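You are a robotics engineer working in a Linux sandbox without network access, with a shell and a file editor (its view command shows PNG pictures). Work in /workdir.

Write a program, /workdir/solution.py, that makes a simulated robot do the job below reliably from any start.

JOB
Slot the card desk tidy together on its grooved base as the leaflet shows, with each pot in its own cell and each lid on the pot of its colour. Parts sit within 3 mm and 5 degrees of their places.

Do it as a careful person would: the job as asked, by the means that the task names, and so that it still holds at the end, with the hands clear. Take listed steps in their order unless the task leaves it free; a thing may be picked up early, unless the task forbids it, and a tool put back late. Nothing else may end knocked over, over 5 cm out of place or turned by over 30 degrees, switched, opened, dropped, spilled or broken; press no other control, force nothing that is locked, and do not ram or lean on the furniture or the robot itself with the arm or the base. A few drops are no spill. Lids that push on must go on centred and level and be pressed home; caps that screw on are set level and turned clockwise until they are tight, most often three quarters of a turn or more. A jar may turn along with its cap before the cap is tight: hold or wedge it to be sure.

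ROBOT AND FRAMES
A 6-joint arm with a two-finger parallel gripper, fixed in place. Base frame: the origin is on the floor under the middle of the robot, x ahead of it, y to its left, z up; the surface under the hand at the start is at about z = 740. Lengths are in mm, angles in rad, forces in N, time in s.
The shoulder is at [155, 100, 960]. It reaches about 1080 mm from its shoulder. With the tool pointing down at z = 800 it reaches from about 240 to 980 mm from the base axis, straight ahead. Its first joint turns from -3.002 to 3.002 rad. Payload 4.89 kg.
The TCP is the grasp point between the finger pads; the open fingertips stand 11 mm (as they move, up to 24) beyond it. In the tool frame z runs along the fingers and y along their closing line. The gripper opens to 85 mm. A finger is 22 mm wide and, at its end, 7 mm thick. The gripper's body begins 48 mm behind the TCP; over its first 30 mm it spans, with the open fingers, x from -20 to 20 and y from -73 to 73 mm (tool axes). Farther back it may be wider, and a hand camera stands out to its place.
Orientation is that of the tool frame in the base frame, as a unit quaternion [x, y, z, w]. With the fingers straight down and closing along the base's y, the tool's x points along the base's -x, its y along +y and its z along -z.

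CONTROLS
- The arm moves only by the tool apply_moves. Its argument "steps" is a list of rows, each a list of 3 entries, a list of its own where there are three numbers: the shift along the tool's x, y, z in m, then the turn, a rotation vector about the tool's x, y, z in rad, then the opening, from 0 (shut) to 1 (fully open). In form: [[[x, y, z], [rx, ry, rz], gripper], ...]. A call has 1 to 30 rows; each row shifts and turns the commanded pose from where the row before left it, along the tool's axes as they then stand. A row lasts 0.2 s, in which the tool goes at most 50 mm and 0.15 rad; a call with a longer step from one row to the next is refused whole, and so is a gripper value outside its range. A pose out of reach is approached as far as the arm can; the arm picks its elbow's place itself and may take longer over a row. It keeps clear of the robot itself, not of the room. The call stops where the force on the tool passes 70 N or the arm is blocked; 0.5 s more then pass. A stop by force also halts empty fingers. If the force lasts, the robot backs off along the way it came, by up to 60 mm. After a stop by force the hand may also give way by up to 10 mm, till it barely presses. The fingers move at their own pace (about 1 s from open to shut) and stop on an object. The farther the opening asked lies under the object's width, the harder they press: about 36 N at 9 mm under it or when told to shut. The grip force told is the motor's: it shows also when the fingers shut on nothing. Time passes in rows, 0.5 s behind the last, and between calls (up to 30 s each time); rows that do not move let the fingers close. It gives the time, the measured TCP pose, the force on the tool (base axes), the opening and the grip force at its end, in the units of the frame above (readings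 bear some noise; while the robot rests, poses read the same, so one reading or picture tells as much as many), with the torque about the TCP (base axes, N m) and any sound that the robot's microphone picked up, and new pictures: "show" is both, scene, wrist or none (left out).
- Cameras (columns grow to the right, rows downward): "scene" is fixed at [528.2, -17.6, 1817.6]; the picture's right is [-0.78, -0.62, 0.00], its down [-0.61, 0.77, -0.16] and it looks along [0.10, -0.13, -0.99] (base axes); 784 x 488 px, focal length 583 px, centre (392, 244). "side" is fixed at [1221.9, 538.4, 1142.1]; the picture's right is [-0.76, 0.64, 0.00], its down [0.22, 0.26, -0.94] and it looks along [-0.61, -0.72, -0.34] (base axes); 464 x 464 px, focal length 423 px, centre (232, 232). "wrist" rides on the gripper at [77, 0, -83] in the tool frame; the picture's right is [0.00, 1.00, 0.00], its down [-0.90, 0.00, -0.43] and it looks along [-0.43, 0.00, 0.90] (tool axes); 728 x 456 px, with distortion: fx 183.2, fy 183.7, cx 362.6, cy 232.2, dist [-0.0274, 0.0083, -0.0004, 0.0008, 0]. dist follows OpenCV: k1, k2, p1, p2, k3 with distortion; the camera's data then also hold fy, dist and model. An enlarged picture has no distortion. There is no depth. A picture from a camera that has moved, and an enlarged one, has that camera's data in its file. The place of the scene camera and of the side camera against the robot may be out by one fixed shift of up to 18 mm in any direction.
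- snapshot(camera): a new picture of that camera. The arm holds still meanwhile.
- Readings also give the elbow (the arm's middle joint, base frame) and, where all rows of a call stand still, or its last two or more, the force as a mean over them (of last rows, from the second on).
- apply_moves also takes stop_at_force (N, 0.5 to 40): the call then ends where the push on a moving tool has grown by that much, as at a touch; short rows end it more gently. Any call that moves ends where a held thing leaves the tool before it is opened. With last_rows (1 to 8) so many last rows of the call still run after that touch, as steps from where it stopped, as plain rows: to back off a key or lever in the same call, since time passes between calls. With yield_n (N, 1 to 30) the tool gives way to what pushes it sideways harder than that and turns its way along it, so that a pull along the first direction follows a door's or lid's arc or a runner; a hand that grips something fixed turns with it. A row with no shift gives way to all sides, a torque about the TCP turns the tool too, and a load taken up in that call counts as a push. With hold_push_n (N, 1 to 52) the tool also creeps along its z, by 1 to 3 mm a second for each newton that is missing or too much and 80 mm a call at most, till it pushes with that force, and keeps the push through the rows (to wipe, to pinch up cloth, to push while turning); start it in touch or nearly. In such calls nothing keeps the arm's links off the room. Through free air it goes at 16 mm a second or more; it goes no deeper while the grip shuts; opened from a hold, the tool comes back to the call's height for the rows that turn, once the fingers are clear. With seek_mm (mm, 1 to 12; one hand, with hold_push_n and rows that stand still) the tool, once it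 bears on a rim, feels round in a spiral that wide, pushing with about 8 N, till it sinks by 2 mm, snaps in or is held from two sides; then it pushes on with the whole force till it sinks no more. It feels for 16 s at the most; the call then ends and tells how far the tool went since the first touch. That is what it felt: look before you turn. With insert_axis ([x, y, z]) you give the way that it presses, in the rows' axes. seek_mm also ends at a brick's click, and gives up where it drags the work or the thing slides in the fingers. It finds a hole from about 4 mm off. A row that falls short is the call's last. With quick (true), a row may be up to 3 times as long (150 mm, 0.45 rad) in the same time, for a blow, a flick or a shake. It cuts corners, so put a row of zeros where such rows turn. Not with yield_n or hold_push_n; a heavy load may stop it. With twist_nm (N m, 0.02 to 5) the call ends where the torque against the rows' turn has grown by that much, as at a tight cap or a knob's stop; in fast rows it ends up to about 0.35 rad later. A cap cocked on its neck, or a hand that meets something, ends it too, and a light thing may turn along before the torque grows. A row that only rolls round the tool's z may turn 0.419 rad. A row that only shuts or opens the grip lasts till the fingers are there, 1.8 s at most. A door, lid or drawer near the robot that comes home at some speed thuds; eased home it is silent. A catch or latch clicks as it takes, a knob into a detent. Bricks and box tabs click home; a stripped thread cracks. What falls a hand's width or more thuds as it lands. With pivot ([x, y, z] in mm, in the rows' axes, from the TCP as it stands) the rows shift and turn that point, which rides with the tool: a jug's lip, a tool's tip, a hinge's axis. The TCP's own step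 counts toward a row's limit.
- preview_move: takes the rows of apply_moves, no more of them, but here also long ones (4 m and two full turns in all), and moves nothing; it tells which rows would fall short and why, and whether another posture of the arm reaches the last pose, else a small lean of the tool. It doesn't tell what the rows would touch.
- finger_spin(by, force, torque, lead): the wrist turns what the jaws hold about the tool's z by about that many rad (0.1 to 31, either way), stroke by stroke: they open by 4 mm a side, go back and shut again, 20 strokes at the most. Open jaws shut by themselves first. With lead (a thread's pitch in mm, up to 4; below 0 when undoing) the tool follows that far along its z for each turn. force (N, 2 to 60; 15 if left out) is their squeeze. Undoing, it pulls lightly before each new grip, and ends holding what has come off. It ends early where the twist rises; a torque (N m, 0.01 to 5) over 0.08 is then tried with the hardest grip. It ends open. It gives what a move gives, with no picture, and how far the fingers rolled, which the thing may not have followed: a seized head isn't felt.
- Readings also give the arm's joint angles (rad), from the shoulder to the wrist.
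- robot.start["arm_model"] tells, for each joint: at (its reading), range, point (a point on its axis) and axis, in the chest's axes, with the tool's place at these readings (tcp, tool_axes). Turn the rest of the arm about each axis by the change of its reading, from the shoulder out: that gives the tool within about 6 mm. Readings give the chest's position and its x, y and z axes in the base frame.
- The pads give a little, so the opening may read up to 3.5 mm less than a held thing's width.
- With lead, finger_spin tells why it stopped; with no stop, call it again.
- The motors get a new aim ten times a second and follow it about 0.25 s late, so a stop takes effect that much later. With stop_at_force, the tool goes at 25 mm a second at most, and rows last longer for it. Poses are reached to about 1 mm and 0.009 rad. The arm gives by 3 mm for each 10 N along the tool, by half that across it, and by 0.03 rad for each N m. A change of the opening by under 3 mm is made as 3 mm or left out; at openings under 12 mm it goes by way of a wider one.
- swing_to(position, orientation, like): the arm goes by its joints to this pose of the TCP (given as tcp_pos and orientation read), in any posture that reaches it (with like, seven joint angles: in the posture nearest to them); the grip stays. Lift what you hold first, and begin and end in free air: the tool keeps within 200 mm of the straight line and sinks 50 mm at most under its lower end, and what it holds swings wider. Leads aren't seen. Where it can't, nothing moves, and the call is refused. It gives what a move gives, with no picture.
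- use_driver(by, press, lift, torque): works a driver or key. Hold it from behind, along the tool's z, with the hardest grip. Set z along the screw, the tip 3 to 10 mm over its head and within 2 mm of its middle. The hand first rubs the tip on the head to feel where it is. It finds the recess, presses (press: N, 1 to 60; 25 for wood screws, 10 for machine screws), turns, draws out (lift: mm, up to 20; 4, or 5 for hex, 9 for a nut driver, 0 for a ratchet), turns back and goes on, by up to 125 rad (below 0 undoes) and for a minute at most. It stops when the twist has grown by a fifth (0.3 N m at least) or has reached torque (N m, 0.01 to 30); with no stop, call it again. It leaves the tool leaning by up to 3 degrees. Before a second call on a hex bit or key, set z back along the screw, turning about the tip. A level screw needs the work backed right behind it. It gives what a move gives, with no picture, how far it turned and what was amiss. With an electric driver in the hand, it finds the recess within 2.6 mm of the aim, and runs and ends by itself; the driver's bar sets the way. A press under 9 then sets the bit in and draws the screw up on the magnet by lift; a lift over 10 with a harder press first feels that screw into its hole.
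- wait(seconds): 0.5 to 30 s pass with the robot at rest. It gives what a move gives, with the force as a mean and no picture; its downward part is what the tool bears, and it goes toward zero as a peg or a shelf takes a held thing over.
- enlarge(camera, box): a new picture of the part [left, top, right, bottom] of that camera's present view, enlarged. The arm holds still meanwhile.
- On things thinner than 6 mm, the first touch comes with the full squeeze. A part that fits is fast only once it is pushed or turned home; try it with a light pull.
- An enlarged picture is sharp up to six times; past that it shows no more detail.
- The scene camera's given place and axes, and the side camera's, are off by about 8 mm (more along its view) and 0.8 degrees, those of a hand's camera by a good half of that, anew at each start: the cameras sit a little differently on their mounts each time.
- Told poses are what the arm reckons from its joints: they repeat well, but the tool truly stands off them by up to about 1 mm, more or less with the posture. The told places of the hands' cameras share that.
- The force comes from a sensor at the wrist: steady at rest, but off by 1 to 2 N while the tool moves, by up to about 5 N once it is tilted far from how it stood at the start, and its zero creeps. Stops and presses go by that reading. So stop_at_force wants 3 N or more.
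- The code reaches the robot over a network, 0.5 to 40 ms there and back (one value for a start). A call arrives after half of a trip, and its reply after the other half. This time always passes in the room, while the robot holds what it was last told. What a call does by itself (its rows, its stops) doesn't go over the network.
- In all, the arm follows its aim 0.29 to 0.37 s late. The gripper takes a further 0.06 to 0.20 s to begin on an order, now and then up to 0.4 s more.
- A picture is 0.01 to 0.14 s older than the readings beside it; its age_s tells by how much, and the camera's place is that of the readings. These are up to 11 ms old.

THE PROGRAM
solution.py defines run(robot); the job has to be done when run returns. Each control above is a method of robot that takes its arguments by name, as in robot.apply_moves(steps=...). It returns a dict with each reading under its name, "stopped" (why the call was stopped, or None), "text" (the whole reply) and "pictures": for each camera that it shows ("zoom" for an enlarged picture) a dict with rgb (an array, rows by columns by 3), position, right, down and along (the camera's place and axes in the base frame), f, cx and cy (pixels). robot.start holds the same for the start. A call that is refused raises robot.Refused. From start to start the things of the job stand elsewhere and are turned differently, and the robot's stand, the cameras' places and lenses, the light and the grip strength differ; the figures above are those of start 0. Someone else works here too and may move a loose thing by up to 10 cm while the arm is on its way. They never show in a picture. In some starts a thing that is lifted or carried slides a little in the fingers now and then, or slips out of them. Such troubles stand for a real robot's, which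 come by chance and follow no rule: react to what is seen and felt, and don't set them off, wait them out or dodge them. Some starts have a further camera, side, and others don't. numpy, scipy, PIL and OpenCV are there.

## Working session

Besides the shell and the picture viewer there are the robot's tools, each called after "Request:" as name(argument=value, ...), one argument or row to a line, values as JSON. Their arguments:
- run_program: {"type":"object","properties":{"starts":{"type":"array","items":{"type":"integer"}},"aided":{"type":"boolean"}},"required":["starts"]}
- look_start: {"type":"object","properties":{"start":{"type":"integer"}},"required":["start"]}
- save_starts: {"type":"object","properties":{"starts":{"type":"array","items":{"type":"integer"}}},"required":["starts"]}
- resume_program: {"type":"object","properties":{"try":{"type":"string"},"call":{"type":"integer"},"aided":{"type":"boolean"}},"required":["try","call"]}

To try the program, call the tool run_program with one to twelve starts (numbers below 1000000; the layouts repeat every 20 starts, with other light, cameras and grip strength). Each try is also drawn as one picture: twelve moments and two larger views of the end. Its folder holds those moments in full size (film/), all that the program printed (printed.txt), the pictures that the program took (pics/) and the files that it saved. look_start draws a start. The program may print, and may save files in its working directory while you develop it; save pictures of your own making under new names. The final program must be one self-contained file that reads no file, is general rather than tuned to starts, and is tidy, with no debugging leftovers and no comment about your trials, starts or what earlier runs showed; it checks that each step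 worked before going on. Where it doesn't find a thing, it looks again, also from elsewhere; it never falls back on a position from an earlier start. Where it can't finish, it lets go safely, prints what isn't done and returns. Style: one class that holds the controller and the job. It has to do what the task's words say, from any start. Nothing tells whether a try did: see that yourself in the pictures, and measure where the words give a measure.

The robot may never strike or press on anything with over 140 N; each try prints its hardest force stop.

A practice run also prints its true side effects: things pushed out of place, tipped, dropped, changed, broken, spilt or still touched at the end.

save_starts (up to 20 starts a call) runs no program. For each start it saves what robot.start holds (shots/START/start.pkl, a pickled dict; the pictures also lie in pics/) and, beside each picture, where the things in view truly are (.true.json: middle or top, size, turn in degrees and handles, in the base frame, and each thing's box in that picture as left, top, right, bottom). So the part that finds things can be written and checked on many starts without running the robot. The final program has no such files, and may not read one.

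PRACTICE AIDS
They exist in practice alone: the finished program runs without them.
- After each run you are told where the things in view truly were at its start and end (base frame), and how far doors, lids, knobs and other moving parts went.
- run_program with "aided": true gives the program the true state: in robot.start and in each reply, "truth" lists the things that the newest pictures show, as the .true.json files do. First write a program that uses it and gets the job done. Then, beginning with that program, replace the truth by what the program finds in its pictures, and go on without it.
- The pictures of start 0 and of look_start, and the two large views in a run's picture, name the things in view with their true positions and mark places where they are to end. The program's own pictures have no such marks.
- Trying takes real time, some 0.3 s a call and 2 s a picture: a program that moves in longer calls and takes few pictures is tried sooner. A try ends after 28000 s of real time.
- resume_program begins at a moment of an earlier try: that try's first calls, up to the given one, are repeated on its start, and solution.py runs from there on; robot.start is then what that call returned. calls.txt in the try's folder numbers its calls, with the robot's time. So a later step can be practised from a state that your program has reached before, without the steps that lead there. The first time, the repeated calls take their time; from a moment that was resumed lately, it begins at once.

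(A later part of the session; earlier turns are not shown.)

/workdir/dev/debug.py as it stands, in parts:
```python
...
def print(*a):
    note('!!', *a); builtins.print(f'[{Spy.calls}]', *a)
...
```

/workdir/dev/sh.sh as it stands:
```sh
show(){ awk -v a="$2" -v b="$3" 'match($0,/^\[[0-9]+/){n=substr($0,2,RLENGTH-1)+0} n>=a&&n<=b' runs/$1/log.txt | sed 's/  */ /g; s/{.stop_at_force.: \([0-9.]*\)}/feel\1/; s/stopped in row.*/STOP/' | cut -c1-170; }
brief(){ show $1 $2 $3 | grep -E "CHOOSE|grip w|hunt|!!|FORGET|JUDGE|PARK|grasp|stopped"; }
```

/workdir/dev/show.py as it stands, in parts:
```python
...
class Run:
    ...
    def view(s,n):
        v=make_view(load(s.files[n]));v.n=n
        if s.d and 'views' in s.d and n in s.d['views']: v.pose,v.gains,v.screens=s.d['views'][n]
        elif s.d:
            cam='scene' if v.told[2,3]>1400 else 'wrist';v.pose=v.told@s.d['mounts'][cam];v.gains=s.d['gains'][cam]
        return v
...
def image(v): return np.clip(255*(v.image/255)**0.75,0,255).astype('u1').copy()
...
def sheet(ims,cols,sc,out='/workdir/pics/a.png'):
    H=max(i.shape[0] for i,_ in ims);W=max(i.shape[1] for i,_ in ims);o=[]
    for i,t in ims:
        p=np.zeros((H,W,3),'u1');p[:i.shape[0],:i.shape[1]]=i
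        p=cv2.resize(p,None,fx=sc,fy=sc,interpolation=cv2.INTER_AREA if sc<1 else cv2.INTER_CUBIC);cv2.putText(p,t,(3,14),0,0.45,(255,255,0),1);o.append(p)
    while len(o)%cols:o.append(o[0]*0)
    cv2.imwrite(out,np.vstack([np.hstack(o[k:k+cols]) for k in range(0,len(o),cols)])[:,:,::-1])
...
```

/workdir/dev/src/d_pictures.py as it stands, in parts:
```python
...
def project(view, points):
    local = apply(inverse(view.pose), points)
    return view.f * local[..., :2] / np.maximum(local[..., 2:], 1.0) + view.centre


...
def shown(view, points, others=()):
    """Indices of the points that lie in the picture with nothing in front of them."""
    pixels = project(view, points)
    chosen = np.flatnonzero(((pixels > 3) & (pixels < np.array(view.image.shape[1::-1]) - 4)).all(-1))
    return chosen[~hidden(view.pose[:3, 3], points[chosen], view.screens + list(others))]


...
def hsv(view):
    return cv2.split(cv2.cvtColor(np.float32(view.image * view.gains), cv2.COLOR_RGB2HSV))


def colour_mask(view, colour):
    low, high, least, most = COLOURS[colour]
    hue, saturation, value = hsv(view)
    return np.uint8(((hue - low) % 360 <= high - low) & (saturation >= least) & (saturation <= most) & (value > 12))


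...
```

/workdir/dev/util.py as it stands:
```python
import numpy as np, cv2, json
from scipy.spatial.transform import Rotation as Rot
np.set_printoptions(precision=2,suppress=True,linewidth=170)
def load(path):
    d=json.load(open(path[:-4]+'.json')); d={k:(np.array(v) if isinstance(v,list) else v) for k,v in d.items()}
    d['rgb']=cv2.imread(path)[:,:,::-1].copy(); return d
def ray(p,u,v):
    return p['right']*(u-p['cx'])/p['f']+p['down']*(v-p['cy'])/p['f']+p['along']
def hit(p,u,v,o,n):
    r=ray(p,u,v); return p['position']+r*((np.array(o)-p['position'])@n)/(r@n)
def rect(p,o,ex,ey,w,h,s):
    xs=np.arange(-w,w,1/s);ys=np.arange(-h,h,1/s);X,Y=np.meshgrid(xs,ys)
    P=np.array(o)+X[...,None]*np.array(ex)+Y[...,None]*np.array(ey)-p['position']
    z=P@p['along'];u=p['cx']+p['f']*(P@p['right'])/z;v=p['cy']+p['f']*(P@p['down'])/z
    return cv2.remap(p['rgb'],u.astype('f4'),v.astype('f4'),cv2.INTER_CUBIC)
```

Request:
run_program(
  starts=[11,12,13,14,15,18,19,20,36,57],
)

```text
start 11: the program ran to its end; ended at 789 s after 470 calls; force stops 0; side effects: none; picture: runs/022_start11/film.png
truly, at the start (base frame, mm): grooved base middle [724.0, -59.0, 749.0], turned -129.0 degrees; long card wall middle [907.0, 94.0, 775.0], turned -140.0 degrees; long card wall middle [929.0, 68.0, 775.0], turned -140.0 degrees; long card wall middle [951.0, 42.0, 775.0], turned -140.0 degrees; short card wall middle [819.0, 197.0, 770.0], turned -140.0 degrees; short card wall middle [841.0, 172.0, 770.0], turned -140.0 degrees; short card wall middle [863.0, 146.0, 770.0], turned -140.0 degrees; short card wall middle [885.0, 120.0, 770.0], turned -140.0 degrees; teal card pot middle [418.0, -107.0, 786.0], turned -17.0 degrees; orange card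 pot middle [510.0, -398.0, 788.0], turned 135.0 degrees; blue card pot middle [539.0, -229.0, 778.0], turned -134.0 degrees; blue card lid middle [680.0, 109.0, 753.0], turned -140.0 degrees; red card pot middle [690.0, -401.0, 769.0], turned 5.0 degrees; red card lid middle [330.0, -190.0, 753.0], turned -79.0 degrees; yellow card pot middle [343.0, -320.0, 775.0], turned -60.0 degrees; yellow card lid middle [376.0, -413.0, 753.0], turned -120.0 degrees
truly, at the end (base frame, mm): grooved base middle [721.0, -60.0, 749.0], turned -130.0 degrees; long card wall middle [760.0, -93.0, 774.0], turned -130.0 degrees; long card wall middle [722.0, -60.0, 774.0], turned -130.0 degrees; long card wall middle [684.0, -28.0, 774.0], turned -130.0 degrees; short card wall middle [770.0, -3.0, 779.0], turned -40.0 degrees; short card wall middle [738.0, -41.0, 779.0], turned 140.0 degrees; short card wall middle [706.0, -79.0, 779.0], turned 140.0 degrees; short card wall middle [674.0, -118.0, 779.0], turned 140.0 degrees; teal card pot middle [773.0, -39.0, 804.0], turned 140.0 degrees; orange card pot middle [742.0, -76.0, 797.0], turned -40.0 degrees; blue card pot middle [709.0, -116.0, 787.0], turned -40.0 degrees; blue card lid middle [709.0, -116.0, 823.0], turned 50.0 degrees; red card pot middle [735.0, -6.0, 787.0], turned 50.0 degrees; red card lid middle [736.0, -7.0, 823.0], turned -130.0 degrees; yellow card pot middle [703.0, -45.0, 787.0], turned -40.0 degrees; yellow card lid middle [703.0, -45.0, 823.0], turned -40.0 degrees
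[201] blue pot: the fingers met something
[342] green lid: it has shifted
[470] The desk tidy is complete.

start 12: the program ran to its end; ended at 1853 s after 1091 calls; force stops 0; side effects: none; picture: runs/022_start12/film.png
truly, at the start (base frame, mm): grooved base middle [790.0, -121.0, 749.0], turned -131.0 degrees; long card wall middle [990.0, 37.0, 775.0], turned -136.0 degrees; long card wall middle [1013.0, 13.0, 775.0], turned -136.0 degrees; long card wall middle [1037.0, -12.0, 775.0], turned -136.0 degrees; short card wall middle [896.0, 135.0, 770.0], turned -136.0 degrees; short card wall middle [919.0, 111.0, 770.0], turned -136.0 degrees; short card wall middle [943.0, 86.0, 770.0], turned -136.0 degrees; short card wall middle [966.0, 62.0, 770.0], turned -136.0 degrees; teal card pot middle [453.0, -353.0, 795.0], turned -32.0 degrees; orange card pot middle [534.0, -139.0, 779.0], turned -28.0 degrees; blue card pot middle [629.0, -300.0, 778.0], turned -137.0 degrees; blue card lid middle [678.0, -367.0, 762.0], turned 153.0 degrees; red card pot middle [556.0, -435.0, 778.0], turned 81.0 degrees; red card lid middle [648.0, -56.0, 753.0], turned -139.0 degrees; yellow card pot middle [364.0, -318.0, 769.0], turned -61.0 degrees; yellow card lid middle [500.0, -567.0, 753.0], turned -152.0 degrees
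truly, at the end (base frame, mm): grooved base middle [788.0, -123.0, 749.0], turned -131.0 degrees; long card wall middle [825.0, -156.0, 774.0], turned -131.0 degrees; long card wall middle [788.0, -123.0, 774.0], turned -131.0 degrees; long card wall middle [750.0, -90.0, 774.0], turned -131.0 degrees; short card wall middle [837.0, -66.0, 779.0], turned -41.0 degrees; short card wall middle [804.0, -104.0, 779.0], turned 139.0 degrees; short card wall middle [771.0, -142.0, 779.0], turned 139.0 degrees; short card wall middle [738.0, -179.0, 779.0], turned 139.0 degrees; teal card pot middle [840.0, -102.0, 804.0], turned 138.0 degrees; orange card pot middle [807.0, -140.0, 797.0], turned -131.0 degrees; blue card pot middle [775.0, -177.0, 787.0], turned -131.0 degrees; blue card lid middle [678.0, -367.0, 762.0], turned 153.0 degrees; red card pot middle [803.0, -68.0, 787.0], turned -41.0 degrees; red card lid middle [802.0, -68.0, 823.0], turned 139.0 degrees; yellow card pot middle [768.0, -106.0, 787.0], turned -132.0 degrees; yellow card lid middle [769.0, -106.0, 823.0], turned -42.0 degrees
[177] short wall 4: it slipped out of the fingers
[244] orange pot: it slipped out of the fingers
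[465] red lid: it is not seen in its place
[526] red lid: it is not in sight
[577] red lid: it is not in sight
[631] red lid: it is not in sight
[698] red lid: it is not in sight
[756] red lid: it is not in sight
[813] red lid: it is not in sight
[870] red lid: it is not in sight
[927] red lid: it is not in sight
[978] red lid: it is not in sight
[1036] red lid: it is not in sight
[1090] red lid: it is not in sight
[1090] gave up on the red lid
[1091] Not in place: red lid, blue lid

start 13: the program ran to its end; ended at 1627 s after 938 calls; force stops 0; side effects: none; picture: runs/022_start13/film.png
truly, at the start (base frame, mm): grooved base middle [630.0, -95.0, 749.0], turned -136.0 degrees; long card wall middle [856.0, 37.0, 775.0], turned -131.0 degrees; long card wall middle [882.0, 14.0, 775.0], turned -131.0 degrees; long card wall middle [907.0, -8.0, 775.0], turned -131.0 degrees; short card wall middle [754.0, 126.0, 770.0], turned -131.0 degrees; short card wall middle [780.0, 104.0, 770.0], turned -131.0 degrees; short card wall middle [805.0, 81.0, 770.0], turned -131.0 degrees; short card wall middle [831.0, 59.0, 770.0], turned -131.0 degrees; teal card pot middle [548.0, -380.0, 795.0], turned 131.0 degrees; orange card pot middle [441.0, -437.0, 788.0], turned -69.0 degrees; blue card pot middle [469.0, -299.0, 778.0], turned -134.0 degrees; blue card lid middle [684.0, -219.0, 753.0], turned -161.0 degrees; red card pot middle [569.0, -519.0, 769.0], turned -85.0 degrees; red card lid middle [440.0, -88.0, 753.0], turned -165.0 degrees; yellow card pot middle [561.0, -293.0, 778.0], turned -2.0 degrees; yellow card lid middle [280.0, -303.0, 758.0], turned 130.0 degrees
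truly, at the end (base frame, mm): grooved base middle [632.0, -94.0, 749.0], turned -135.0 degrees; long card wall middle [667.0, -130.0, 774.0], turned -135.0 degrees; long card wall middle [632.0, -95.0, 774.0], turned -135.0 degrees; long card wall middle [596.0, -59.0, 774.0], turned -135.0 degrees; short card wall middle [685.0, -41.0, 779.0], turned -45.0 degrees; short card wall middle [649.0, -77.0, 779.0], turned 135.0 degrees; short card wall middle [614.0, -112.0, 779.0], turned 135.0 degrees; short card wall middle [578.0, -148.0, 779.0], turned 135.0 degrees; teal card pot middle [685.0, -77.0, 804.0], turned -45.0 degrees; orange card pot middle [649.0, -112.0, 797.0], turned 135.0 degrees; blue card pot middle [614.0, -147.0, 787.0], turned -45.0 degrees; blue card lid middle [684.0, -219.0, 753.0], turned -161.0 degrees; red card pot middle [649.0, -41.0, 787.0], turned 45.0 degrees; red card lid middle [440.0, -88.0, 753.0], turned -165.0 degrees; yellow card pot middle [614.0, -76.0, 787.0], turned -45.0 degrees; yellow card lid middle [280.0, -303.0, 758.0], turned 131.0 degrees
[343] green lid: it is not seen in its place
[402] green lid: it is not in sight
[455] green lid: it is not in sight
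[505] green lid: it is not in sight
[555] green lid: it is not in sight
[612] green lid: it is not in sight
[661] green lid: it is not in sight
[713] green lid: it is not in sight
[768] green lid: it is not in sight
[830] green lid: it is not in sight
[887] green lid: it is not in sight
[937] green lid: it is not in sight
[937] gave up on the green lid
[938] Not in place: green lid, yellow lid, red lid, blue lid

start 14: the program ran to its end; ended at 1508 s after 921 calls; force stops 0; side effects: none; picture: runs/022_start14/film.png
truly, at the start (base frame, mm): grooved base middle [808.0, -172.0, 749.0], turned -140.0 degrees; long card wall middle [997.0, -35.0, 775.0], turned -134.0 degrees; long card wall middle [1021.0, -58.0, 775.0], turned -134.0 degrees; long card wall middle [1046.0, -82.0, 775.0], turned -134.0 degrees; short card wall middle [899.0, 60.0, 770.0], turned -134.0 degrees; short card wall middle [924.0, 36.0, 770.0], turned -134.0 degrees; short card wall middle [948.0, 13.0, 770.0], turned -134.0 degrees; short card wall middle [973.0, -11.0, 770.0], turned -134.0 degrees; teal card pot middle [510.0, -233.0, 786.0], turned 159.0 degrees; orange card pot middle [856.0, -305.0, 779.0], turned -164.0 degrees; blue card pot middle [610.0, -370.0, 778.0], turned -134.0 degrees; blue card lid middle [653.0, -306.0, 762.0], turned 66.0 degrees; red card pot middle [637.0, -459.0, 778.0], turned 112.0 degrees; red card lid middle [594.0, -560.0, 761.0], turned 28.0 degrees; yellow card pot middle [739.0, -25.0, 769.0], turned 146.0 degrees; yellow card lid middle [378.0, -360.0, 753.0], turned -136.0 degrees
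truly, at the end (base frame, mm): grooved base middle [804.0, -174.0, 749.0], turned -140.0 degrees; long card wall middle [837.0, -212.0, 774.0], turned -140.0 degrees; long card wall middle [805.0, -174.0, 774.0], turned -140.0 degrees; long card wall middle [772.0, -136.0, 774.0], turned -140.0 degrees; short card wall middle [862.0, -125.0, 779.0], turned -49.0 degrees; short card wall middle [824.0, -157.0, 779.0], turned -49.0 degrees; short card wall middle [786.0, -190.0, 779.0], turned 130.0 degrees; short card wall middle [747.0, -222.0, 779.0], turned 131.0 degrees; teal card pot middle [859.0, -160.0, 804.0], turned -49.0 degrees; orange card pot middle [821.0, -193.0, 797.0], turned 41.0 degrees; blue card pot middle [782.0, -225.0, 787.0], turned -49.0 degrees; blue card lid middle [653.0, -306.0, 762.0], turned 66.0 degrees; red card pot middle [826.0, -122.0, 787.0], turned 131.0 degrees; red card lid middle [594.0, -560.0, 761.0], turned 28.0 degrees; yellow card pot middle [789.0, -155.0, 787.0], turned 131.0 degrees; yellow card lid middle [378.0, -360.0, 753.0], turned -136.0 degrees
[349] green lid: it is not seen in its place
[403] green lid: it is not in sight
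[451] green lid: it is not in sight
[500] green lid: it is not in sight
[550] green lid: it is not in sight
[602] green lid: it is not in sight
[648] green lid: it is not in sight
[698] green lid: it is not in sight
[752] green lid: it is not in sight
[810] green lid: it is not in sight
[862] green lid: it is not in sight
[920] green lid: it is not in sight
[920] gave up on the green lid
[921] Not in place: green lid, yellow lid, red lid, blue lid

start 15: the program ran to its end; ended at 789 s after 448 calls; force stops 0; side effects: none; picture: runs/022_start15/film.png
truly, at the start (base frame, mm): grooved base middle [671.0, -97.0, 749.0], turned -136.0 degrees; long card wall middle [876.0, 64.0, 775.0], turned -141.0 degrees; long card wall middle [897.0, 38.0, 775.0], turned -141.0 degrees; long card wall middle [918.0, 11.0, 775.0], turned -141.0 degrees; short card wall middle [790.0, 170.0, 770.0], turned -141.0 degrees; short card wall middle [812.0, 144.0, 770.0], turned -141.0 degrees; short card wall middle [833.0, 117.0, 770.0], turned -141.0 degrees; short card wall middle [854.0, 91.0, 770.0], turned -141.0 degrees; teal card pot middle [320.0, -189.0, 786.0], turned -51.0 degrees; orange card pot middle [707.0, -281.0, 779.0], turned -163.0 degrees; blue card pot middle [504.0, -264.0, 778.0], turned -134.0 degrees; blue card lid middle [544.0, -23.0, 753.0], turned -18.0 degrees; red card pot middle [276.0, -424.0, 769.0], turned -148.0 degrees; red card lid middle [427.0, -520.0, 753.0], turned -80.0 degrees; yellow card pot middle [578.0, -238.0, 778.0], turned -148.0 degrees; yellow card lid middle [504.0, -468.0, 754.0], turned -74.0 degrees
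truly, at the end (base frame, mm): grooved base middle [671.0, -96.0, 749.0], turned -136.0 degrees; long card wall middle [707.0, -132.0, 774.0], turned -136.0 degrees; long card wall middle [672.0, -96.0, 774.0], turned -136.0 degrees; long card wall middle [637.0, -60.0, 774.0], turned -136.0 degrees; short card wall middle [725.0, -44.0, 779.0], turned -46.0 degrees; short card wall middle [689.0, -79.0, 779.0], turned -46.0 degrees; short card wall middle [654.0, -113.0, 779.0], turned 134.0 degrees; short card wall middle [618.0, -149.0, 779.0], turned 134.0 degrees; teal card pot middle [725.0, -80.0, 804.0], turned 134.0 degrees; orange card pot middle [689.0, -115.0, 797.0], turned 44.0 degrees; blue card pot middle [653.0, -150.0, 787.0], turned -46.0 degrees; blue card lid middle [654.0, -150.0, 823.0], turned 134.0 degrees; red card pot middle [690.0, -43.0, 787.0], turned -46.0 degrees; red card lid middle [690.0, -43.0, 823.0], turned -136.0 degrees; yellow card pot middle [654.0, -78.0, 787.0], turned -47.0 degrees; yellow card lid middle [654.0, -79.0, 823.0], turned -137.0 degrees
[448] The desk tidy is complete.

start 18: the program ran to its end; ended at 3164 s after 1881 calls; force stops 0; side effects: none; picture: runs/022_start18/film.png
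truly, at the start (base frame, mm): grooved base middle [711.0, -43.0, 749.0], turned -135.0 degrees; long card wall middle [926.0, 112.0, 775.0], turned -144.0 degrees; long card wall middle [946.0, 84.0, 775.0], turned -144.0 degrees; long card wall middle [966.0, 57.0, 775.0], turned -144.0 degrees; short card wall middle [846.0, 221.0, 770.0], turned -144.0 degrees; short card wall middle [866.0, 194.0, 770.0], turned -144.0 degrees; short card wall middle [886.0, 166.0, 770.0], turned -144.0 degrees; short card wall middle [906.0, 139.0, 770.0], turned -144.0 degrees; teal card pot middle [438.0, -76.0, 786.0], turned 159.0 degrees; orange card pot middle [823.0, -177.0, 779.0], turned -46.0 degrees; blue card pot middle [544.0, -229.0, 778.0], turned -135.0 degrees; blue card lid middle [557.0, -317.0, 762.0], turned 143.0 degrees; red card pot middle [487.0, -368.0, 778.0], turned -152.0 degrees; red card lid middle [666.0, -246.0, 762.0], turned 177.0 degrees; yellow card pot middle [661.0, 106.0, 769.0], turned 178.0 degrees; yellow card lid middle [631.0, -167.0, 762.0], turned 113.0 degrees
truly, at the end (base frame, mm): grooved base middle [706.0, -36.0, 749.0], turned -131.0 degrees; long card wall middle [744.0, -69.0, 774.0], turned 49.0 degrees; long card wall middle [685.0, -25.0, 759.0], turned -131.0 degrees; long card wall middle [669.0, -3.0, 774.0], turned -131.0 degrees; short card wall middle [756.0, 20.0, 782.0], turned -41.0 degrees; short card wall middle [724.0, -17.0, 782.0], turned -41.0 degrees; short card wall middle [690.0, -55.0, 782.0], turned 139.0 degrees; short card wall middle [657.0, -93.0, 782.0], turned 139.0 degrees; teal card pot middle [759.0, -16.0, 805.0], turned 139.0 degrees; orange card pot middle [726.0, -53.0, 798.0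], turned -41.0 degrees; blue card pot middle [693.0, -90.0, 787.0], turned -131.0 degrees; blue card lid middle [557.0, -317.0, 762.0], turned 143.0 degrees; red card pot middle [721.0, 18.0, 790.0], turned 49.0 degrees; red card lid middle [666.0, -246.0, 762.0], turned 177.0 degrees; yellow card pot middle [688.0, -19.0, 790.0], turned 48.0 degrees; yellow card lid middle [688.0, -19.0, 826.0], turned 138.0 degrees
[40] back long wall: it slipped out of the fingers
[214] short wall 1: it does not go in
[282] short wall 1: it does not go in
[369] short wall 1: it needs another hold
[417] short wall 1: it needs another hold
[499] short wall 2: it is not seen in its place
[561] short wall 3: it is not seen in its place
[676] orange pot: it is not seen in its place
[726] orange pot: it is not seen in its place
[765] teal pot: it is not seen in its place
[827] teal pot: it is not seen in its place
[872] green pot: it is not seen in its place
[911] green pot: it is not seen in its place
[958] green pot: it is not seen in its place
[998] green pot: it is not seen in its place
[1043] yellow pot: it is not seen in its place
[1100] yellow pot: it is not seen in its place
[1139] yellow pot: it is not seen in its place
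[1181] yellow pot: it is not seen in its place
[1222] red pot: it is not seen in its place
[1317] yellow lid: it is not seen in its place
[1367] yellow lid: it is not in sight
[1412] yellow lid: it is not in sight
[1457] yellow lid: it is not in sight
[1507] yellow lid: it is not in sight
[1556] yellow lid: it is not in sight
[1606] yellow lid: it is not in sight
[1660] yellow lid: it is not in sight
[1714] yellow lid: it is not in sight
[1769] yellow lid: it is not in sight
[1819] yellow lid: it is not in sight
[1880] yellow lid: it is not in sight
[1880] gave up on the yellow lid
[1881] Not in place: green pot, yellow pot, yellow lid, red lid, blue lid

start 19: the program ran to its end; ended at 2972 s after 1798 calls; force stops 0; side effects: tidy green on the floor; picture: runs/022_start19/film.png
truly, at the start (base frame, mm): grooved base middle [712.0, -161.0, 749.0], turned -134.0 degrees; long card wall middle [923.0, -32.0, 775.0], turned -134.0 degrees; long card wall middle [948.0, -56.0, 775.0], turned -134.0 degrees; long card wall middle [972.0, -80.0, 775.0], turned -134.0 degrees; short card wall middle [825.0, 62.0, 770.0], turned -134.0 degrees; short card wall middle [850.0, 38.0, 770.0], turned -134.0 degrees; short card wall middle [874.0, 15.0, 770.0], turned -134.0 degrees; short card wall middle [899.0, -9.0, 770.0], turned -134.0 degrees; teal card pot middle [443.0, -639.0, 786.0], turned -161.0 degrees; orange card pot middle [646.0, -423.0, 788.0], turned 29.0 degrees; blue card pot middle [539.0, -370.0, 778.0], turned -134.0 degrees; blue card lid middle [519.0, -137.0, 753.0], turned -7.0 degrees; red card pot middle [342.0, -341.0, 769.0], turned 68.0 degrees; red card lid middle [862.0, -251.0, 753.0], turned 135.0 degrees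; yellow card pot middle [291.0, -481.0, 769.0], turned 168.0 degrees; yellow card lid middle [448.0, -458.0, 762.0], turned -136.0 degrees
truly, at the end (base frame, mm): grooved base middle [711.0, -163.0, 749.0], turned -134.0 degrees; long card wall middle [752.0, -206.0, 784.0], turned -134.0 degrees; long card wall middle [716.0, -171.0, 784.0], turned -134.0 degrees; long card wall middle [680.0, -136.0, 784.0], turned -134.0 degrees; short card wall middle [768.0, -117.0, 789.0], turned 136.0 degrees; short card wall middle [733.0, -153.0, 789.0], turned 136.0 degrees; short card wall middle [699.0, -189.0, 789.0], turned -44.0 degrees; short card wall middle [664.0, -225.0, 789.0], turned 136.0 degrees; teal card pot middle [768.0, -153.0, 804.0], turned 46.0 degrees; orange card pot middle [734.0, -188.0, 797.0], turned -134.0 degrees; blue card pot middle [700.0, -224.0, 787.0], turned -44.0 degrees; blue card lid middle [519.0, -137.0, 753.0], turned -7.0 degrees; red card pot middle [342.0, -341.0, 769.0], turned 68.0 degrees; red card lid middle [862.0, -251.0, 753.0], turned 135.0 degrees; yellow card pot middle [291.0, -481.0, 769.0], turned 168.0 degrees; yellow card lid middle [448.0, -458.0, 762.0], turned -136.0 degrees
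[235] short wall 3: it does not go in
[314] short wall 3: it does not go in
[367] short wall 3: it needs another hold
[389] short wall 3: its place is not seen clearly
[433] short wall 3: it is not seen in its place
[496] short wall 3: it is not seen in its place
[526] short wall 3: its place is not seen clearly
[573] short wall 4: its place is not seen clearly
[583] short wall 4: the base or the rack is not in sight
[654] short wall 4: it is not seen in its place
[683] short wall 4: its place is not seen clearly
[799] blue pot: it is not seen in its place
[865] orange pot: it is not seen in its place
[984] teal pot: it does not go in
[1090] teal pot: it does not go in
[1102] teal pot: it needs another hold
[1159] green pot: it slipped out of the fingers
[1217] green pot: it is not in sight
[1267] green pot: it is not in sight
[1319] green pot: it is not in sight
[1368] green pot: it is not in sight
[1431] green pot: it is not in sight
[1495] green pot: it is not in sight
[1562] green pot: it is not in sight
[1618] green pot: it is not in sight
[1684] green pot: it is not in sight
[1744] green pot: it is not in sight
[1797] green pot: it is not in sight
[1797] gave up on the green pot
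[1798] Not in place: short wall 3, short wall 4, teal pot, green pot, yellow pot, red pot, green lid, yellow lid, red lid, blue lid

start 20: the program ran to its end; ended at 899 s after 495 calls; force stops 0; side effects: none; picture: runs/022_start20/film.png
truly, at the start (base frame, mm): grooved base middle [794.0, -120.0, 749.0], turned -128.0 degrees; long card wall middle [989.0, 32.0, 775.0], turned -135.0 degrees; long card wall middle [1013.0, 8.0, 775.0], turned -135.0 degrees; long card wall middle [1037.0, -16.0, 775.0], turned -135.0 degrees; short card wall middle [893.0, 128.0, 770.0], turned -135.0 degrees; short card wall middle [917.0, 104.0, 770.0], turned -135.0 degrees; short card wall middle [941.0, 80.0, 770.0], turned -135.0 degrees; short card wall middle [965.0, 56.0, 770.0], turned -135.0 degrees; teal card pot middle [765.0, -357.0, 790.0], turned -61.0 degrees; orange card pot middle [533.0, -127.0, 779.0], turned -12.0 degrees; blue card pot middle [610.0, -299.0, 778.0], turned -134.0 degrees; blue card lid middle [734.0, -515.0, 753.0], turned 92.0 degrees; red card pot middle [396.0, -478.0, 769.0], turned -3.0 degrees; red card lid middle [347.0, -369.0, 753.0], turned 134.0 degrees; yellow card pot middle [650.0, -61.0, 769.0], turned -167.0 degrees; yellow card lid middle [469.0, -239.0, 757.0], turned -17.0 degrees
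truly, at the end (base frame, mm): grooved base middle [791.0, -121.0, 749.0], turned -128.0 degrees; long card wall middle [832.0, -151.0, 774.0], turned -128.0 degrees; long card wall middle [792.0, -120.0, 774.0], turned -128.0 degrees; long card wall middle [753.0, -90.0, 774.0], turned -128.0 degrees; short card wall middle [838.0, -61.0, 779.0], turned 142.0 degrees; short card wall middle [808.0, -101.0, 779.0], turned 142.0 degrees; short card wall middle [777.0, -140.0, 779.0], turned 142.0 degrees; short card wall middle [746.0, -180.0, 779.0], turned 142.0 degrees; teal card pot middle [843.0, -96.0, 804.0], turned 142.0 degrees; orange card pot middle [812.0, -136.0, 797.0], turned 142.0 degrees; blue card pot middle [782.0, -175.0, 787.0], turned -128.0 degrees; blue card lid middle [782.0, -174.0, 823.0], turned 52.0 degrees; red card pot middle [803.0, -67.0, 787.0], turned 142.0 degrees; red card lid middle [803.0, -67.0, 823.0], turned -128.0 degrees; yellow card pot middle [773.0, -105.0, 787.0], turned -128.0 degrees; yellow card lid middle [773.0, -106.0, 823.0], turned 52.0 degrees
[317] green lid: it is no longer where it was
[339] green lid: the fingers missed it
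[356] green lid: the fingers missed it
[495] The desk tidy is complete.

start 36: the program ran to its end; ended at 1970 s after 1099 calls; force stops 0; side effects: none; picture: runs/022_start36/film.png
truly, at the start (base frame, mm): grooved base middle [672.0, -119.0, 749.0], turned -146.0 degrees; long card wall middle [887.0, 3.0, 775.0], turned -142.0 degrees; long card wall middle [908.0, -23.0, 775.0], turned -142.0 degrees; long card wall middle [929.0, -50.0, 775.0], turned -142.0 degrees; short card wall middle [802.0, 110.0, 770.0], turned -142.0 degrees; short card wall middle [824.0, 83.0, 770.0], turned -142.0 degrees; short card wall middle [845.0, 57.0, 770.0], turned -142.0 degrees; short card wall middle [866.0, 30.0, 770.0], turned -142.0 degrees; teal card pot middle [515.0, -594.0, 763.0], turned -65.0 degrees; orange card pot middle [826.0, -155.0, 779.0], turned -30.0 degrees; blue card pot middle [504.0, -334.0, 778.0], turned -134.0 degrees; blue card lid middle [225.0, -372.0, 753.0], turned -26.0 degrees; red card pot middle [574.0, -250.0, 778.0], turned 52.0 degrees; red card lid middle [415.0, -190.0, 753.0], turned 122.0 degrees; yellow card pot middle [627.0, -531.0, 769.0], turned -155.0 degrees; yellow card lid middle [540.0, -402.0, 762.0], turned -118.0 degrees
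truly, at the end (base frame, mm): grooved base middle [671.0, -120.0, 749.0], turned -146.0 degrees; long card wall middle [699.0, -161.0, 774.0], turned -146.0 degrees; long card wall middle [671.0, -119.0, 774.0], turned -146.0 degrees; long card wall middle [644.0, -78.0, 774.0], turned -146.0 degrees; short card wall middle [734.0, -78.0, 779.0], turned -56.0 degrees; short card wall middle [692.0, -105.0, 779.0], turned -56.0 degrees; short card wall middle [651.0, -133.0, 779.0], turned -56.0 degrees; short card wall middle [609.0, -161.0, 779.0], turned -56.0 degrees; teal card pot middle [515.0, -594.0, 763.0], turned -65.0 degrees; orange card pot middle [685.0, -140.0, 797.0], turned 124.0 degrees; blue card pot middle [643.0, -168.0, 787.0], turned -57.0 degrees; blue card lid middle [225.0, -372.0, 753.0], turned -26.0 degrees; red card pot middle [574.0, -250.0, 778.0], turned 52.0 degrees; red card lid middle [415.0, -190.0, 753.0], turned 122.0 degrees; yellow card pot middle [627.0, -531.0, 769.0], turned -155.0 degrees; yellow card lid middle [540.0, -402.0, 762.0], turned -118.0 degrees
[391] teal pot: it is not in sight
[474] teal pot: it is not in sight
[529] teal pot: it is not in sight
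[586] teal pot: it is not in sight
[647] teal pot: it is not in sight
[721] teal pot: it is not in sight
[784] teal pot: it is not in sight
[844] teal pot: it is not in sight
[902] teal pot: it is not in sight
[965] teal pot: it is not in sight
[1031] teal pot: it is not in sight
[1098] teal pot: it is not in sight
[1098] gave up on the teal pot
[1099] Not in place: teal pot, green pot, yellow pot, red pot, green lid, yellow lid, red lid, blue lid

start 57: the program ran to its end; ended at 1916 s after 1013 calls; force stops 0; side effects: tidy orange on the floor; picture: runs/022_start57/film.png
truly, at the start (base frame, mm): grooved base middle [720.0, -176.0, 749.0], turned -137.0 degrees; long card wall middle [939.0, -24.0, 775.0], turned -137.0 degrees; long card wall middle [962.0, -49.0, 775.0], turned -137.0 degrees; long card wall middle [986.0, -73.0, 775.0], turned -137.0 degrees; short card wall middle [845.0, 75.0, 770.0], turned -137.0 degrees; short card wall middle [869.0, 50.0, 770.0], turned -137.0 degrees; short card wall middle [892.0, 25.0, 770.0], turned -137.0 degrees; short card wall middle [916.0, 1.0, 770.0], turned -137.0 degrees; teal card pot middle [345.0, -320.0, 763.0], turned 42.0 degrees; orange card pot middle [483.0, -178.0, 779.0], turned -104.0 degrees; blue card pot middle [561.0, -384.0, 778.0], turned -135.0 degrees; blue card lid middle [375.0, -255.0, 753.0], turned 103.0 degrees; red card pot middle [326.0, -376.0, 769.0], turned -29.0 degrees; red card lid middle [358.0, -569.0, 753.0], turned -170.0 degrees; yellow card pot middle [905.0, -208.0, 769.0], turned -155.0 degrees; yellow card lid middle [634.0, -344.0, 762.0], turned -14.0 degrees
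truly, at the end (base frame, mm): grooved base middle [717.0, -177.0, 749.0], turned -137.0 degrees; long card wall middle [752.0, -213.0, 774.0], turned -137.0 degrees; long card wall middle [718.0, -177.0, 774.0], turned -137.0 degrees; long card wall middle [684.0, -141.0, 774.0], turned -137.0 degrees; short card wall middle [773.0, -126.0, 779.0], turned -47.0 degrees; short card wall middle [736.0, -160.0, 779.0], turned 133.0 degrees; short card wall middle [700.0, -194.0, 779.0], turned 133.0 degrees; short card wall middle [663.0, -228.0, 779.0], turned 133.0 degrees; teal card pot middle [345.0, -320.0, 763.0], turned 42.0 degrees; orange card pot middle [315.0, 7.0, 23.0], turned 123.0 degrees; blue card pot middle [699.0, -230.0, 787.0], turned -137.0 degrees; blue card lid middle [375.0, -255.0, 753.0], turned 103.0 degrees; red card pot middle [326.0, -376.0, 769.0], turned -29.0 degrees; red card lid middle [358.0, -569.0, 753.0], turned -170.0 degrees; yellow card pot middle [905.0, -208.0, 769.0], turned -155.0 degrees; yellow card lid middle [634.0, -344.0, 762.0], turned -14.0 degrees
[230] orange pot: it slipped out of the fingers
[292] orange pot: it is not in sight
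[354] orange pot: it is not in sight
[426] orange pot: it is not in sight
[510] orange pot: it is not in sight
[572] orange pot: it is not in sight
[642] orange pot: it is not in sight
[710] orange pot: it is not in sight
[786] orange pot: it is not in sight
[857] orange pot: it is not in sight
[927] orange pot: it is not in sight
[1012] orange pot: it is not in sight
[1012] gave up on the orange pot
[1013] Not in place: orange pot, teal pot, green pot, yellow pot, red pot, green lid, yellow lid, red lid, blue lid
```

```bash
cd /workdir && . dev/sh.sh; show 022_start12 460 476 | tail -14;  show 022_start13 338 354 | tail -14; show 022_start14 344 360 | tail -14
```

```text
!! red lid: it is not in sight
 fit#567 track pic [982] sup 0.81/552 [-0.23 0.17 0. -0.01 0. 0.07]
 fit#568 track pic [982] sup 0.80/551 [-2.23 4.15 0. -0. 0. -1.94]
 fit#569 track pic [982] sup 0.89/211 [-0.23 -0.56 -0. -0. 0. -0.12]
 hunt#570 pics [984, 986, 990, 994] red lid merit 0.37 sup 0.93/467 at [802.22 -67.08 823.52] up [0. 0. 1.]
 hunt#586 pics [1024, 1026, 1030, 1032] red lid merit 0.39 sup 0.96/165 at [802.53 -67.19 823.13] up [-0.01 -0. 1. ]
!! red lid: it is not in sight
 fit#602 track pic [1038] sup 0.79/617 [ 0.53 0.88 0.05 -0. -0. 0.13]
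 fit#603 track pic [1038] sup 0.79/617 [ 0.54 0.88 0.03 -0. -0. 0.13]
 fit#604 track pic [1038] sup 0.98/217 [-0.01 -0.56 -0. 0. -0. -0.09]
 hunt#605 pics [1042, 1046, 1050, 1052] red lid merit 0.36 sup 0.90/550 at [802. -67.12 823.43] up [-0. 0. 1.]
!! red lid: it is not in sight
!! gave up on the red lid
!! Not in place: red lid, blue lid
 fit#537 track pic [832] sup 0.87/554 [ 0.45 -0.23 0.02 -0. 0. -0.15]
 fit#538 track pic [832] sup 0.87/554 [ 0.44 1.77 0.01 -0. 0. -0.15]
 fit#539 track pic [832] sup 0.94/192 [-0.47 -0.01 -0. -0. 0. 0.12]
 hunt#540 pics [834, 836, 838, 840] green lid merit 0.36 sup 0.89/464 at [ 576.47 -110.94 824.39] up [-0.03 0. 1. ]
 hunt#556 pics [844, 846, 850, 852] green lid merit 0.34 sup 0.85/229 at [ 576.62 -110.93 824.03] up [0.01 0. 1. ]
 hunt#574 pics [879, 881, 885, 887] green lid merit 0.48 sup 0.67/419 at [ 697.17 -408.51 805.33] up [-0.04 -0.92 0.39]
!! green lid: it is not in sight
 fit#588 track pic [889] sup 0.86/565 [ 0.58 -0.11 0.03 -0. -0. 0.01]
 fit#589 track pic [889] sup 0.86/565 [ 0.57 -0.09 0.02 -0. -0. -0.01]
 fit#590 track pic [889] sup 0.97/206 [-0.2 -0.09 -0. 0. -0. -0.02]
 hunt#591 pics [891, 893, 895, 899] green lid merit 0.35 sup 0.86/522 at [ 576.28 -111.1 823.93] up [-0.04 -0. 1. ]
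!! green lid: it is not in sight
!! gave up on the green lid
!! Not in place: green lid, yellow lid, red lid, blue lid
!! green lid: it is not in sight
 fit#381 track pic [814] sup 0.82/583 [-0.91 0.63 0. -0. -0. 0.14]
 fit#382 track pic [814] sup 0.83/583 [-0.8 0.62 0.01 -0. -0. 0.14]
 fit#383 track pic [814] sup 0.83/226 [ 0.53 -0.32 -0. 0. -0. 0.01]
 hunt#384 pics [816, 818, 820, 824] green lid merit 0.35 sup 0.87/538 at [ 751.75 -186.17 822.97] up [-0.01 0. 1. ]
!! green lid: it is not in sight
 fit#400 track pic [864] sup 0.86/577 [-0.14 0.37 -0.02 -0. -0. -0. ]
 fit#401 track pic [864] sup 0.85/579 [-0.13 0.36 -0.01 -0. -0. -0.02]
 fit#402 track pic [864] sup 0.87/217 [ 0.38 -0.4 -0. -0. -0. -0.14]
 hunt#403 pics [866, 870, 872, 874] green lid merit 0.37 sup 0.89/514 at [ 751.85 -186.25 823.66] up [-0.02 0.01 1. ]
 hunt#420 pics [906, 908, 912, 914] green lid merit 0.31 sup 0.44/556 at [ 852.65 -471.09 786.21] up [-0.39 0.92 -0.06]
!! green lid: it is not in sight
!! gave up on the green lid
!! Not in place: green lid, yellow lid, red lid, blue lid
```

```bash
cd /workdir && for s in 12 13 14; do grep -m1 -B16 "lid: it is not seen" runs/022_start$s/log.txt | sed 's/  */ /g; s/{.stop_at_force.: \([0-9.]*\)}/feel\1/; s/stopped in row.*/STOP/' | cut -c1-150 | grep -v "in goal" ; done;  grep -m1 -B26 "lid: it is not seen" runs/022_start13/log.txt | sed 's/  */ /g; s/{.stop_at_force.: \([0-9.]*\)}/feel\1/; s/stopped in row.*/STOP/' | cut -c1-150 | head -22
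```

```text
 fit#232 track pic [465] sup 0.66/485 [ 0.34 0.93 0.01 -0. -0. 0.04]
 fit#233 track pic [465] sup 0.71/186 [ 0.04 -0.42 0. -0. 0. -0.22]
 fit#234 measure pic [465] sup 0.81/90 [-0.41 0.19 0.15 0.17 -0.1 0.05]
 fit#235 measure pic [465] sup 0.96/90 [ 1.86 -0. 4.75 -1.23 -1.52 0.61]
[465 t784 c72] JUDGE red lid False [-0.62 1.34 4.74 1.52 -1.23 0.61] base [ 787.74 -122.07 -131.72]
!! red lid: it is not seen in its place
 fit#170 track pic [343] sup 0.88/614 [-0.12 0.43 0.02 0. 0. 0.02]
 fit#171 track pic [343] sup 0.95/170 [-0.6 0.19 0. 0. 0. -0.04]
 fit#172 measure pic [343] sup 0.83/130 [ 0.44 -1.14 0.27 -0.02 -0.14 0.23]
 fit#173 measure pic [343] sup 1.00/130 [ 1.83 -1.33 2.98 -0.42 -1.38 0.24]
[343 t602 c53] JUDGE green lid False [ 2.17 -1.65 2.94 -0.42 -1.37 0.03] base [ 631.26 -94.24 -135.16]
!! green lid: it is not seen in its place
 fit#174 track pic [349] sup 0.87/391 [-0.74 -0.41 0. -0. -0. -0.11]
 fit#175 track pic [349] sup 0.91/58 [ 0.04 -0.16 0. -0. -0. -0.04]
 fit#176 measure pic [349] sup 0.70/136 [ 0.72 0.86 0.27 -0.14 0.06 -0.16]
 fit#177 measure pic [349] sup 0.83/147 [0.63 3.67 2.81 0.99 0.13 0.11]
[349 t583 c46] JUDGE green lid False [-4.81 0.29 3.33 -0.14 0.99 0.46] base [ 804.48 -173.25 -139.34]
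!! green lid: it is not seen in its place
 fit#165 measure pic [316] sup 0.83/131 [ 1.1 -0.22 0.35 0.03 0.11 -0.15]
 fit#166 measure pic [316] sup 0.89/134 [ 1.68 -0.24 -0. -0.24 -2.03 -0.17]
[319 t568 c52] grasp [-0.25 0.32 -0.33 -0.15 0.1 -0.49] gap 15.6 22.9 F [-0.6, -0.3, 0.7]
 fit#167 check_hold pic [325] sup 0.83/108 [ 0.85 0.07 0.02 0. 0.58 -0.27]
 fit#168 check_hold pic [325] sup 0.83/102 [ 0.99 0.56 -0.53 -0.83 1.06 -0.49]
[325 t581 c53] hold change (tool axes) [ 0.85 0.07 0.02 0. 0.58 -0.27]
 fit#169 socket pic [325] sup 0.87/68 [-0.21 0.24 -0.03 0. 0.01 -0.21]
[326 t582 c53] in goal [-0.26 -0.65 30.49 -0.23 -0.15 0.04] F [-0.3, -0.2, 0.1] gap 15.6 
[327 t584 c53] feel6 in goal [ 0.59 0.42 10.28 0.11 0.08 0.04] F [0.2, -0.2, 0.4] gap 15.6 
[328 t585 c53] in goal [-0.33 -0.36 10.38 0.11 0.08 0.04] F [-0.2, -0.4, 0.2] gap 15.6 
[329 t586 c53] in goal [-0.33 -0.36 10.38 0.11 0.08 0.04] F [-0.1, -0.1, 0.3] gap 15.6 
[330 t587 c53] in goal [-0.2 1.05 10.38 0.11 0.08 0.04] F [-0.2, 0.1, -0.1] gap 15.6 
[331 t588 c53] in goal [ 0.45 0.28 10.28 0.11 0.08 0.04] F [0.0, -0.3, -0.2] gap 15.6 
[332 t589 c53] in goal [-0.4 -0.29 10.28 0.11 0.08 0.04] F [0.0, 0.0, -0.1] gap 15.6 
[333 t591 c53] feel8.0 in goal [-0.47 -0.22 -0.22 0.11 0.08 0.04] F [-0.2, 0.0, 1.1] gap 15.6 STOP
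[334 t592 c53] in goal [-1.81 -0.16 1.98 0.11 0.08 0.15] F [-0.1, -0.2, -0.2] gap 15.6 
[335 t593 c53] feel8.0 in goal [-1.88 -0.09 0.18 0.11 0.08 0.04] F [-0.3, -0.4, 0.7] gap 15.6 STOP
[336 t594 c53] in goal [ 1.16 -0.14 1.88 0.11 0.08 0.04] F [-0.1, -0.4, -0.6] gap 15.6 
[337 t595 c53] feel8.0 in goal [ 0.87 -0. -0.12 0.11 0.08 0.04] F [-0.1, 0.0, 0.7] gap 15.6 STOP
[338 t596 c53] in goal [-0.04 -0.65 1.98 0.11 0.08 0.04] F [0.2, -0.5, -0.5] gap 15.6 
[339 t598 c53] feel8.0 in goal [-0.54 -0.44 0.08 0.11 0.08 0.04] F [0.0, -0.1, 0.9] gap 15.6 STOP
 fit#170 track pic [343] sup 0.88/614 [-0.12 0.43 0.02 0. 0. 0.02]
```

```bash
cd /workdir && . dev/sh.sh; grep -E "teal|hunt" runs/022_start36/log.txt | sed 's/  */ /g' | cut -c1-150 | head -20; echo; grep -E "teal" runs/022_start57/log.txt | sed 's/  */ /g' | cut -c1-150 | head; sed -n 1,70p runs/022_start36/calls.txt | cut -c1-110 | sed -n 20,50p
```

```text
!! teal pot: it is not in sight
 hunt#138 pics [394, 399, 403, 405] teal pot merit 0.29 sup 0.48/165 at [ 701.73 -595.8 804.29] up [-0.03 0.77 -0.63]
 hunt#163 pics [458, 462, 466, 470] teal pot merit 0.40 sup 0.49/700 at [ 717.73 -639.14 753.38] up [-0.17 0.99 -0. ]
!! teal pot: it is not in sight
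!! teal pot: it is not in sight
!! teal pot: it is not in sight
!! teal pot: it is not in sight
 hunt#173 pics [704, 706, 710, 715] teal pot merit 0.32 sup 0.36/390 at [ 702.3 -625.22 791.85] up [ 0.42 -0.3 0.86]
!! teal pot: it is not in sight
 hunt#183 pics [732, 734, 736, 738] teal pot merit 0.18 sup 0.44/131 at [ 360.46 -334.51 722.63] up [0.07 0.31 0.95]
!! teal pot: it is not in sight
!! teal pot: it is not in sight
 hunt#197 pics [896, 898, 900, 902] teal pot merit 0.36 sup 0.89/54 at [ 733.62 -126.86 799.61] up [-0.11 -0.28 0.95]
!! teal pot: it is not in sight
!! teal pot: it is not in sight
 hunt#214 pics [968, 970, 972, 975] teal pot merit 0.15 sup 0.37/99 at [ 479.98 -409.26 718.88] up [ 0.07 -0.12 0.99]
!! teal pot: it is not in sight
 hunt#233 pics [1086, 1090, 1092, 1094] teal pot merit 0.36 sup 0.41/764 at [ 747.65 -634.75 756.97] up [-1. 0. -0.06]
!! teal pot: it is not in sight
!! gave up on the teal pot

 recognise pic 31 teal pot merit 1.07 at [ 345.31 -320.27 762.43] tilt 90
 recognise pic 33 teal pot merit 0.98 at [ 345.08 -319.32 761.5 ] tilt 89
 recognise pic 35 teal pot merit 1.17 at [ 344.7 -319.7 762.92] tilt 88
 recognise pic 37 teal pot merit 1.20 at [ 344.83 -320.2 762.22] tilt 90
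 hunt#61 pics [31, 33, 35, 37] teal pot merit 0.89 sup 0.90/913 at [ 345.03 -320.18 762.54] up [-0. 1. 0.]
!! Not in place: orange pot, teal pot, green pot, yellow pot, red pot, green lid, yellow lid, red lid, blue lid
20 37.4 s enlarge
21 37.6 s enlarge
22 39.2 s apply_moves
23 39.2 s enlarge
24 43.1 s apply_moves
25 43.1 s enlarge
26 45.5 s apply_moves
27 48.2 s apply_moves
28 51.3 s apply_moves
29 51.3 s enlarge
30 53.9 s apply_moves
31 54.9 s apply_moves
32 59.4 s apply_moves
33 61.6 s apply_moves
34 61.6 s enlarge
35 62.9 s apply_moves
36 68.3 s apply_moves
37 69.5 s apply_moves
38 69.5 s enlarge
39 70.8 s apply_moves
40 75.2 s apply_moves
41 76.1 s apply_moves
42 76.1 s enlarge
43 78.4 s apply_moves
44 78.5 s enlarge
45 81.4 s apply_moves
46 81.5 s enlarge
47 83.4 s apply_moves
48 84.8 s apply_moves
49 91.5 s apply_moves
50 93.2 s apply_moves
```

```bash
cd /workdir/dev && python3 - <<'E'
from show import *
R=Run('22_36')
P=np.array([515,-594,763.])
ims=[]
for n in sorted(R.files):
    v=R.view(n);p=project(v,P)
    if len(shown(Record(**{**vars(v),'screens':[]}),P[None])) and len(ims)<6:
        im=image(v);h,s,val=hsv(v);x,y=p.astype(int)
        print(n,p.round(),'shown',len(shown(v,P[None])),'hsv',np.median(h[y-3:y+4,x-3:x+4]).round(),np.median(s[y-3:y+4,x-3:x+4]).round(2),np.median(val[y-3:y+4,x-3:x+4]).round(),v.gains)
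        m=colour_mask(v,'teal');cs=cv2.findContours(m,cv2.RETR_EXTERNAL,cv2.CHAIN_APPROX_NONE)[0];cv2.drawContours(im,cs,-1,(255,0,255),1)
        cv2.circle(im,(x,y),30,(255,255,0),1);ims.append((im,f'p{n}'))
sheet(ims,3,.6)
E
```

```text
129 [256. 406.] shown 1 hsv 181.0 0.59 100.0 [1.   1.03 0.97]
458 [155. 392.] shown 0 hsv 40.0 0.05 34.0 [1.   1.03 0.97]
582 [ 45. 282.] shown 1 hsv 182.0 0.6 161.0 [1.   1.03 0.97]
700 [682. 364.] shown 1 hsv 182.0 0.6 163.0 [1.   1.03 0.97]
706 [153. 394.] shown 0 hsv 56.0 0.03 37.0 [1.   1.03 0.97]
710 [620. 394.] shown 0 hsv 179.0 0.05 39.0 [1.   1.03 0.97]
```

View /workdir/pics/a.png

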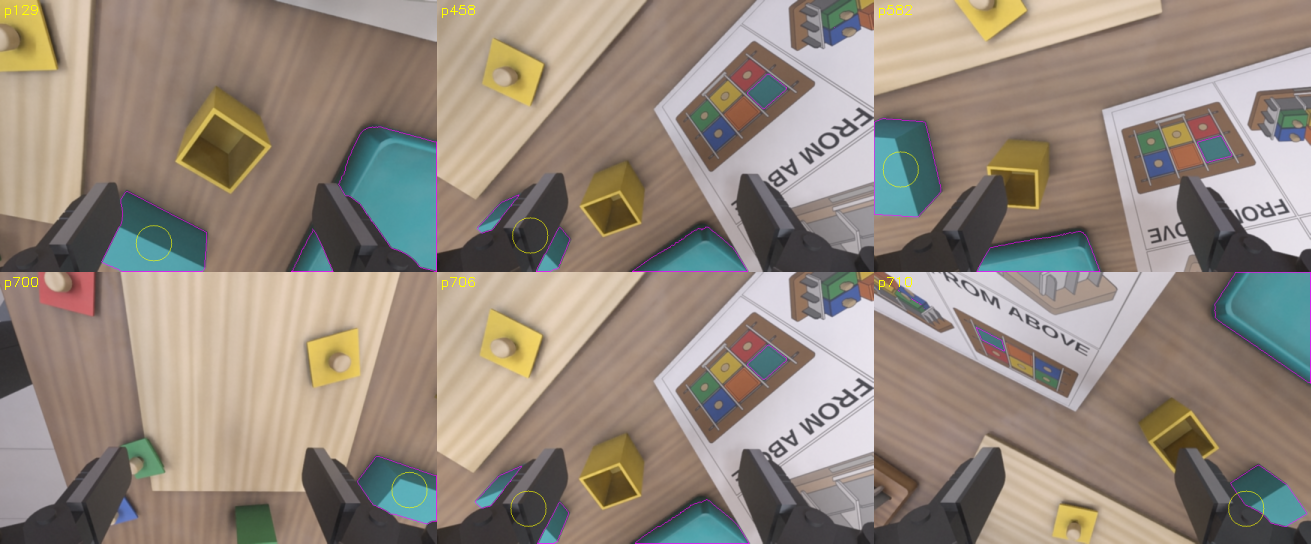

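```bash
cd /workdir/dev && python3 - <<'E'
from show import *
R=Run('22_36')
P=np.array([515,-594,763.])
ims=[]
print(sorted(glob.glob(R.dir+'/pics/*'))[:6])
for n in sorted(R.files):
    v=R.view(n)
    if v.told[2,3]>1400 and len(ims)<2:
        p=project(v,P);print(n,p)
        im=image(v);m=colour_mask(v,'teal');cs=cv2.findContours(m,cv2.RETR_EXTERNAL,cv2.CHAIN_APPROX_NONE)[0];cv2.drawContours(im,cs,-1,(255,0,255),1)
        ims.append((im,f'p{n}'))
import os
f=R.dir+'/pics/000_scene.png'
if os.path.exists(f): ims.append((cv2.imread(f)[:,:,::-1],'start'))
sheet(ims,3,.55)
E
```

```text
['/workdir/runs/022_start36/pics/000_scene.json', '/workdir/runs/022_start36/pics/000_scene.png', '/workdir/runs/022_start36/pics/000_side.json', '/workdir/runs/022_start36/pics/000_side.png', '/workdir/runs/022_start36/pics/000_wrist.json', '/workdir/runs/022_start36/pics/000_wrist.png']
15 [459.17 520.98]
18 [459.17 520.98]
```

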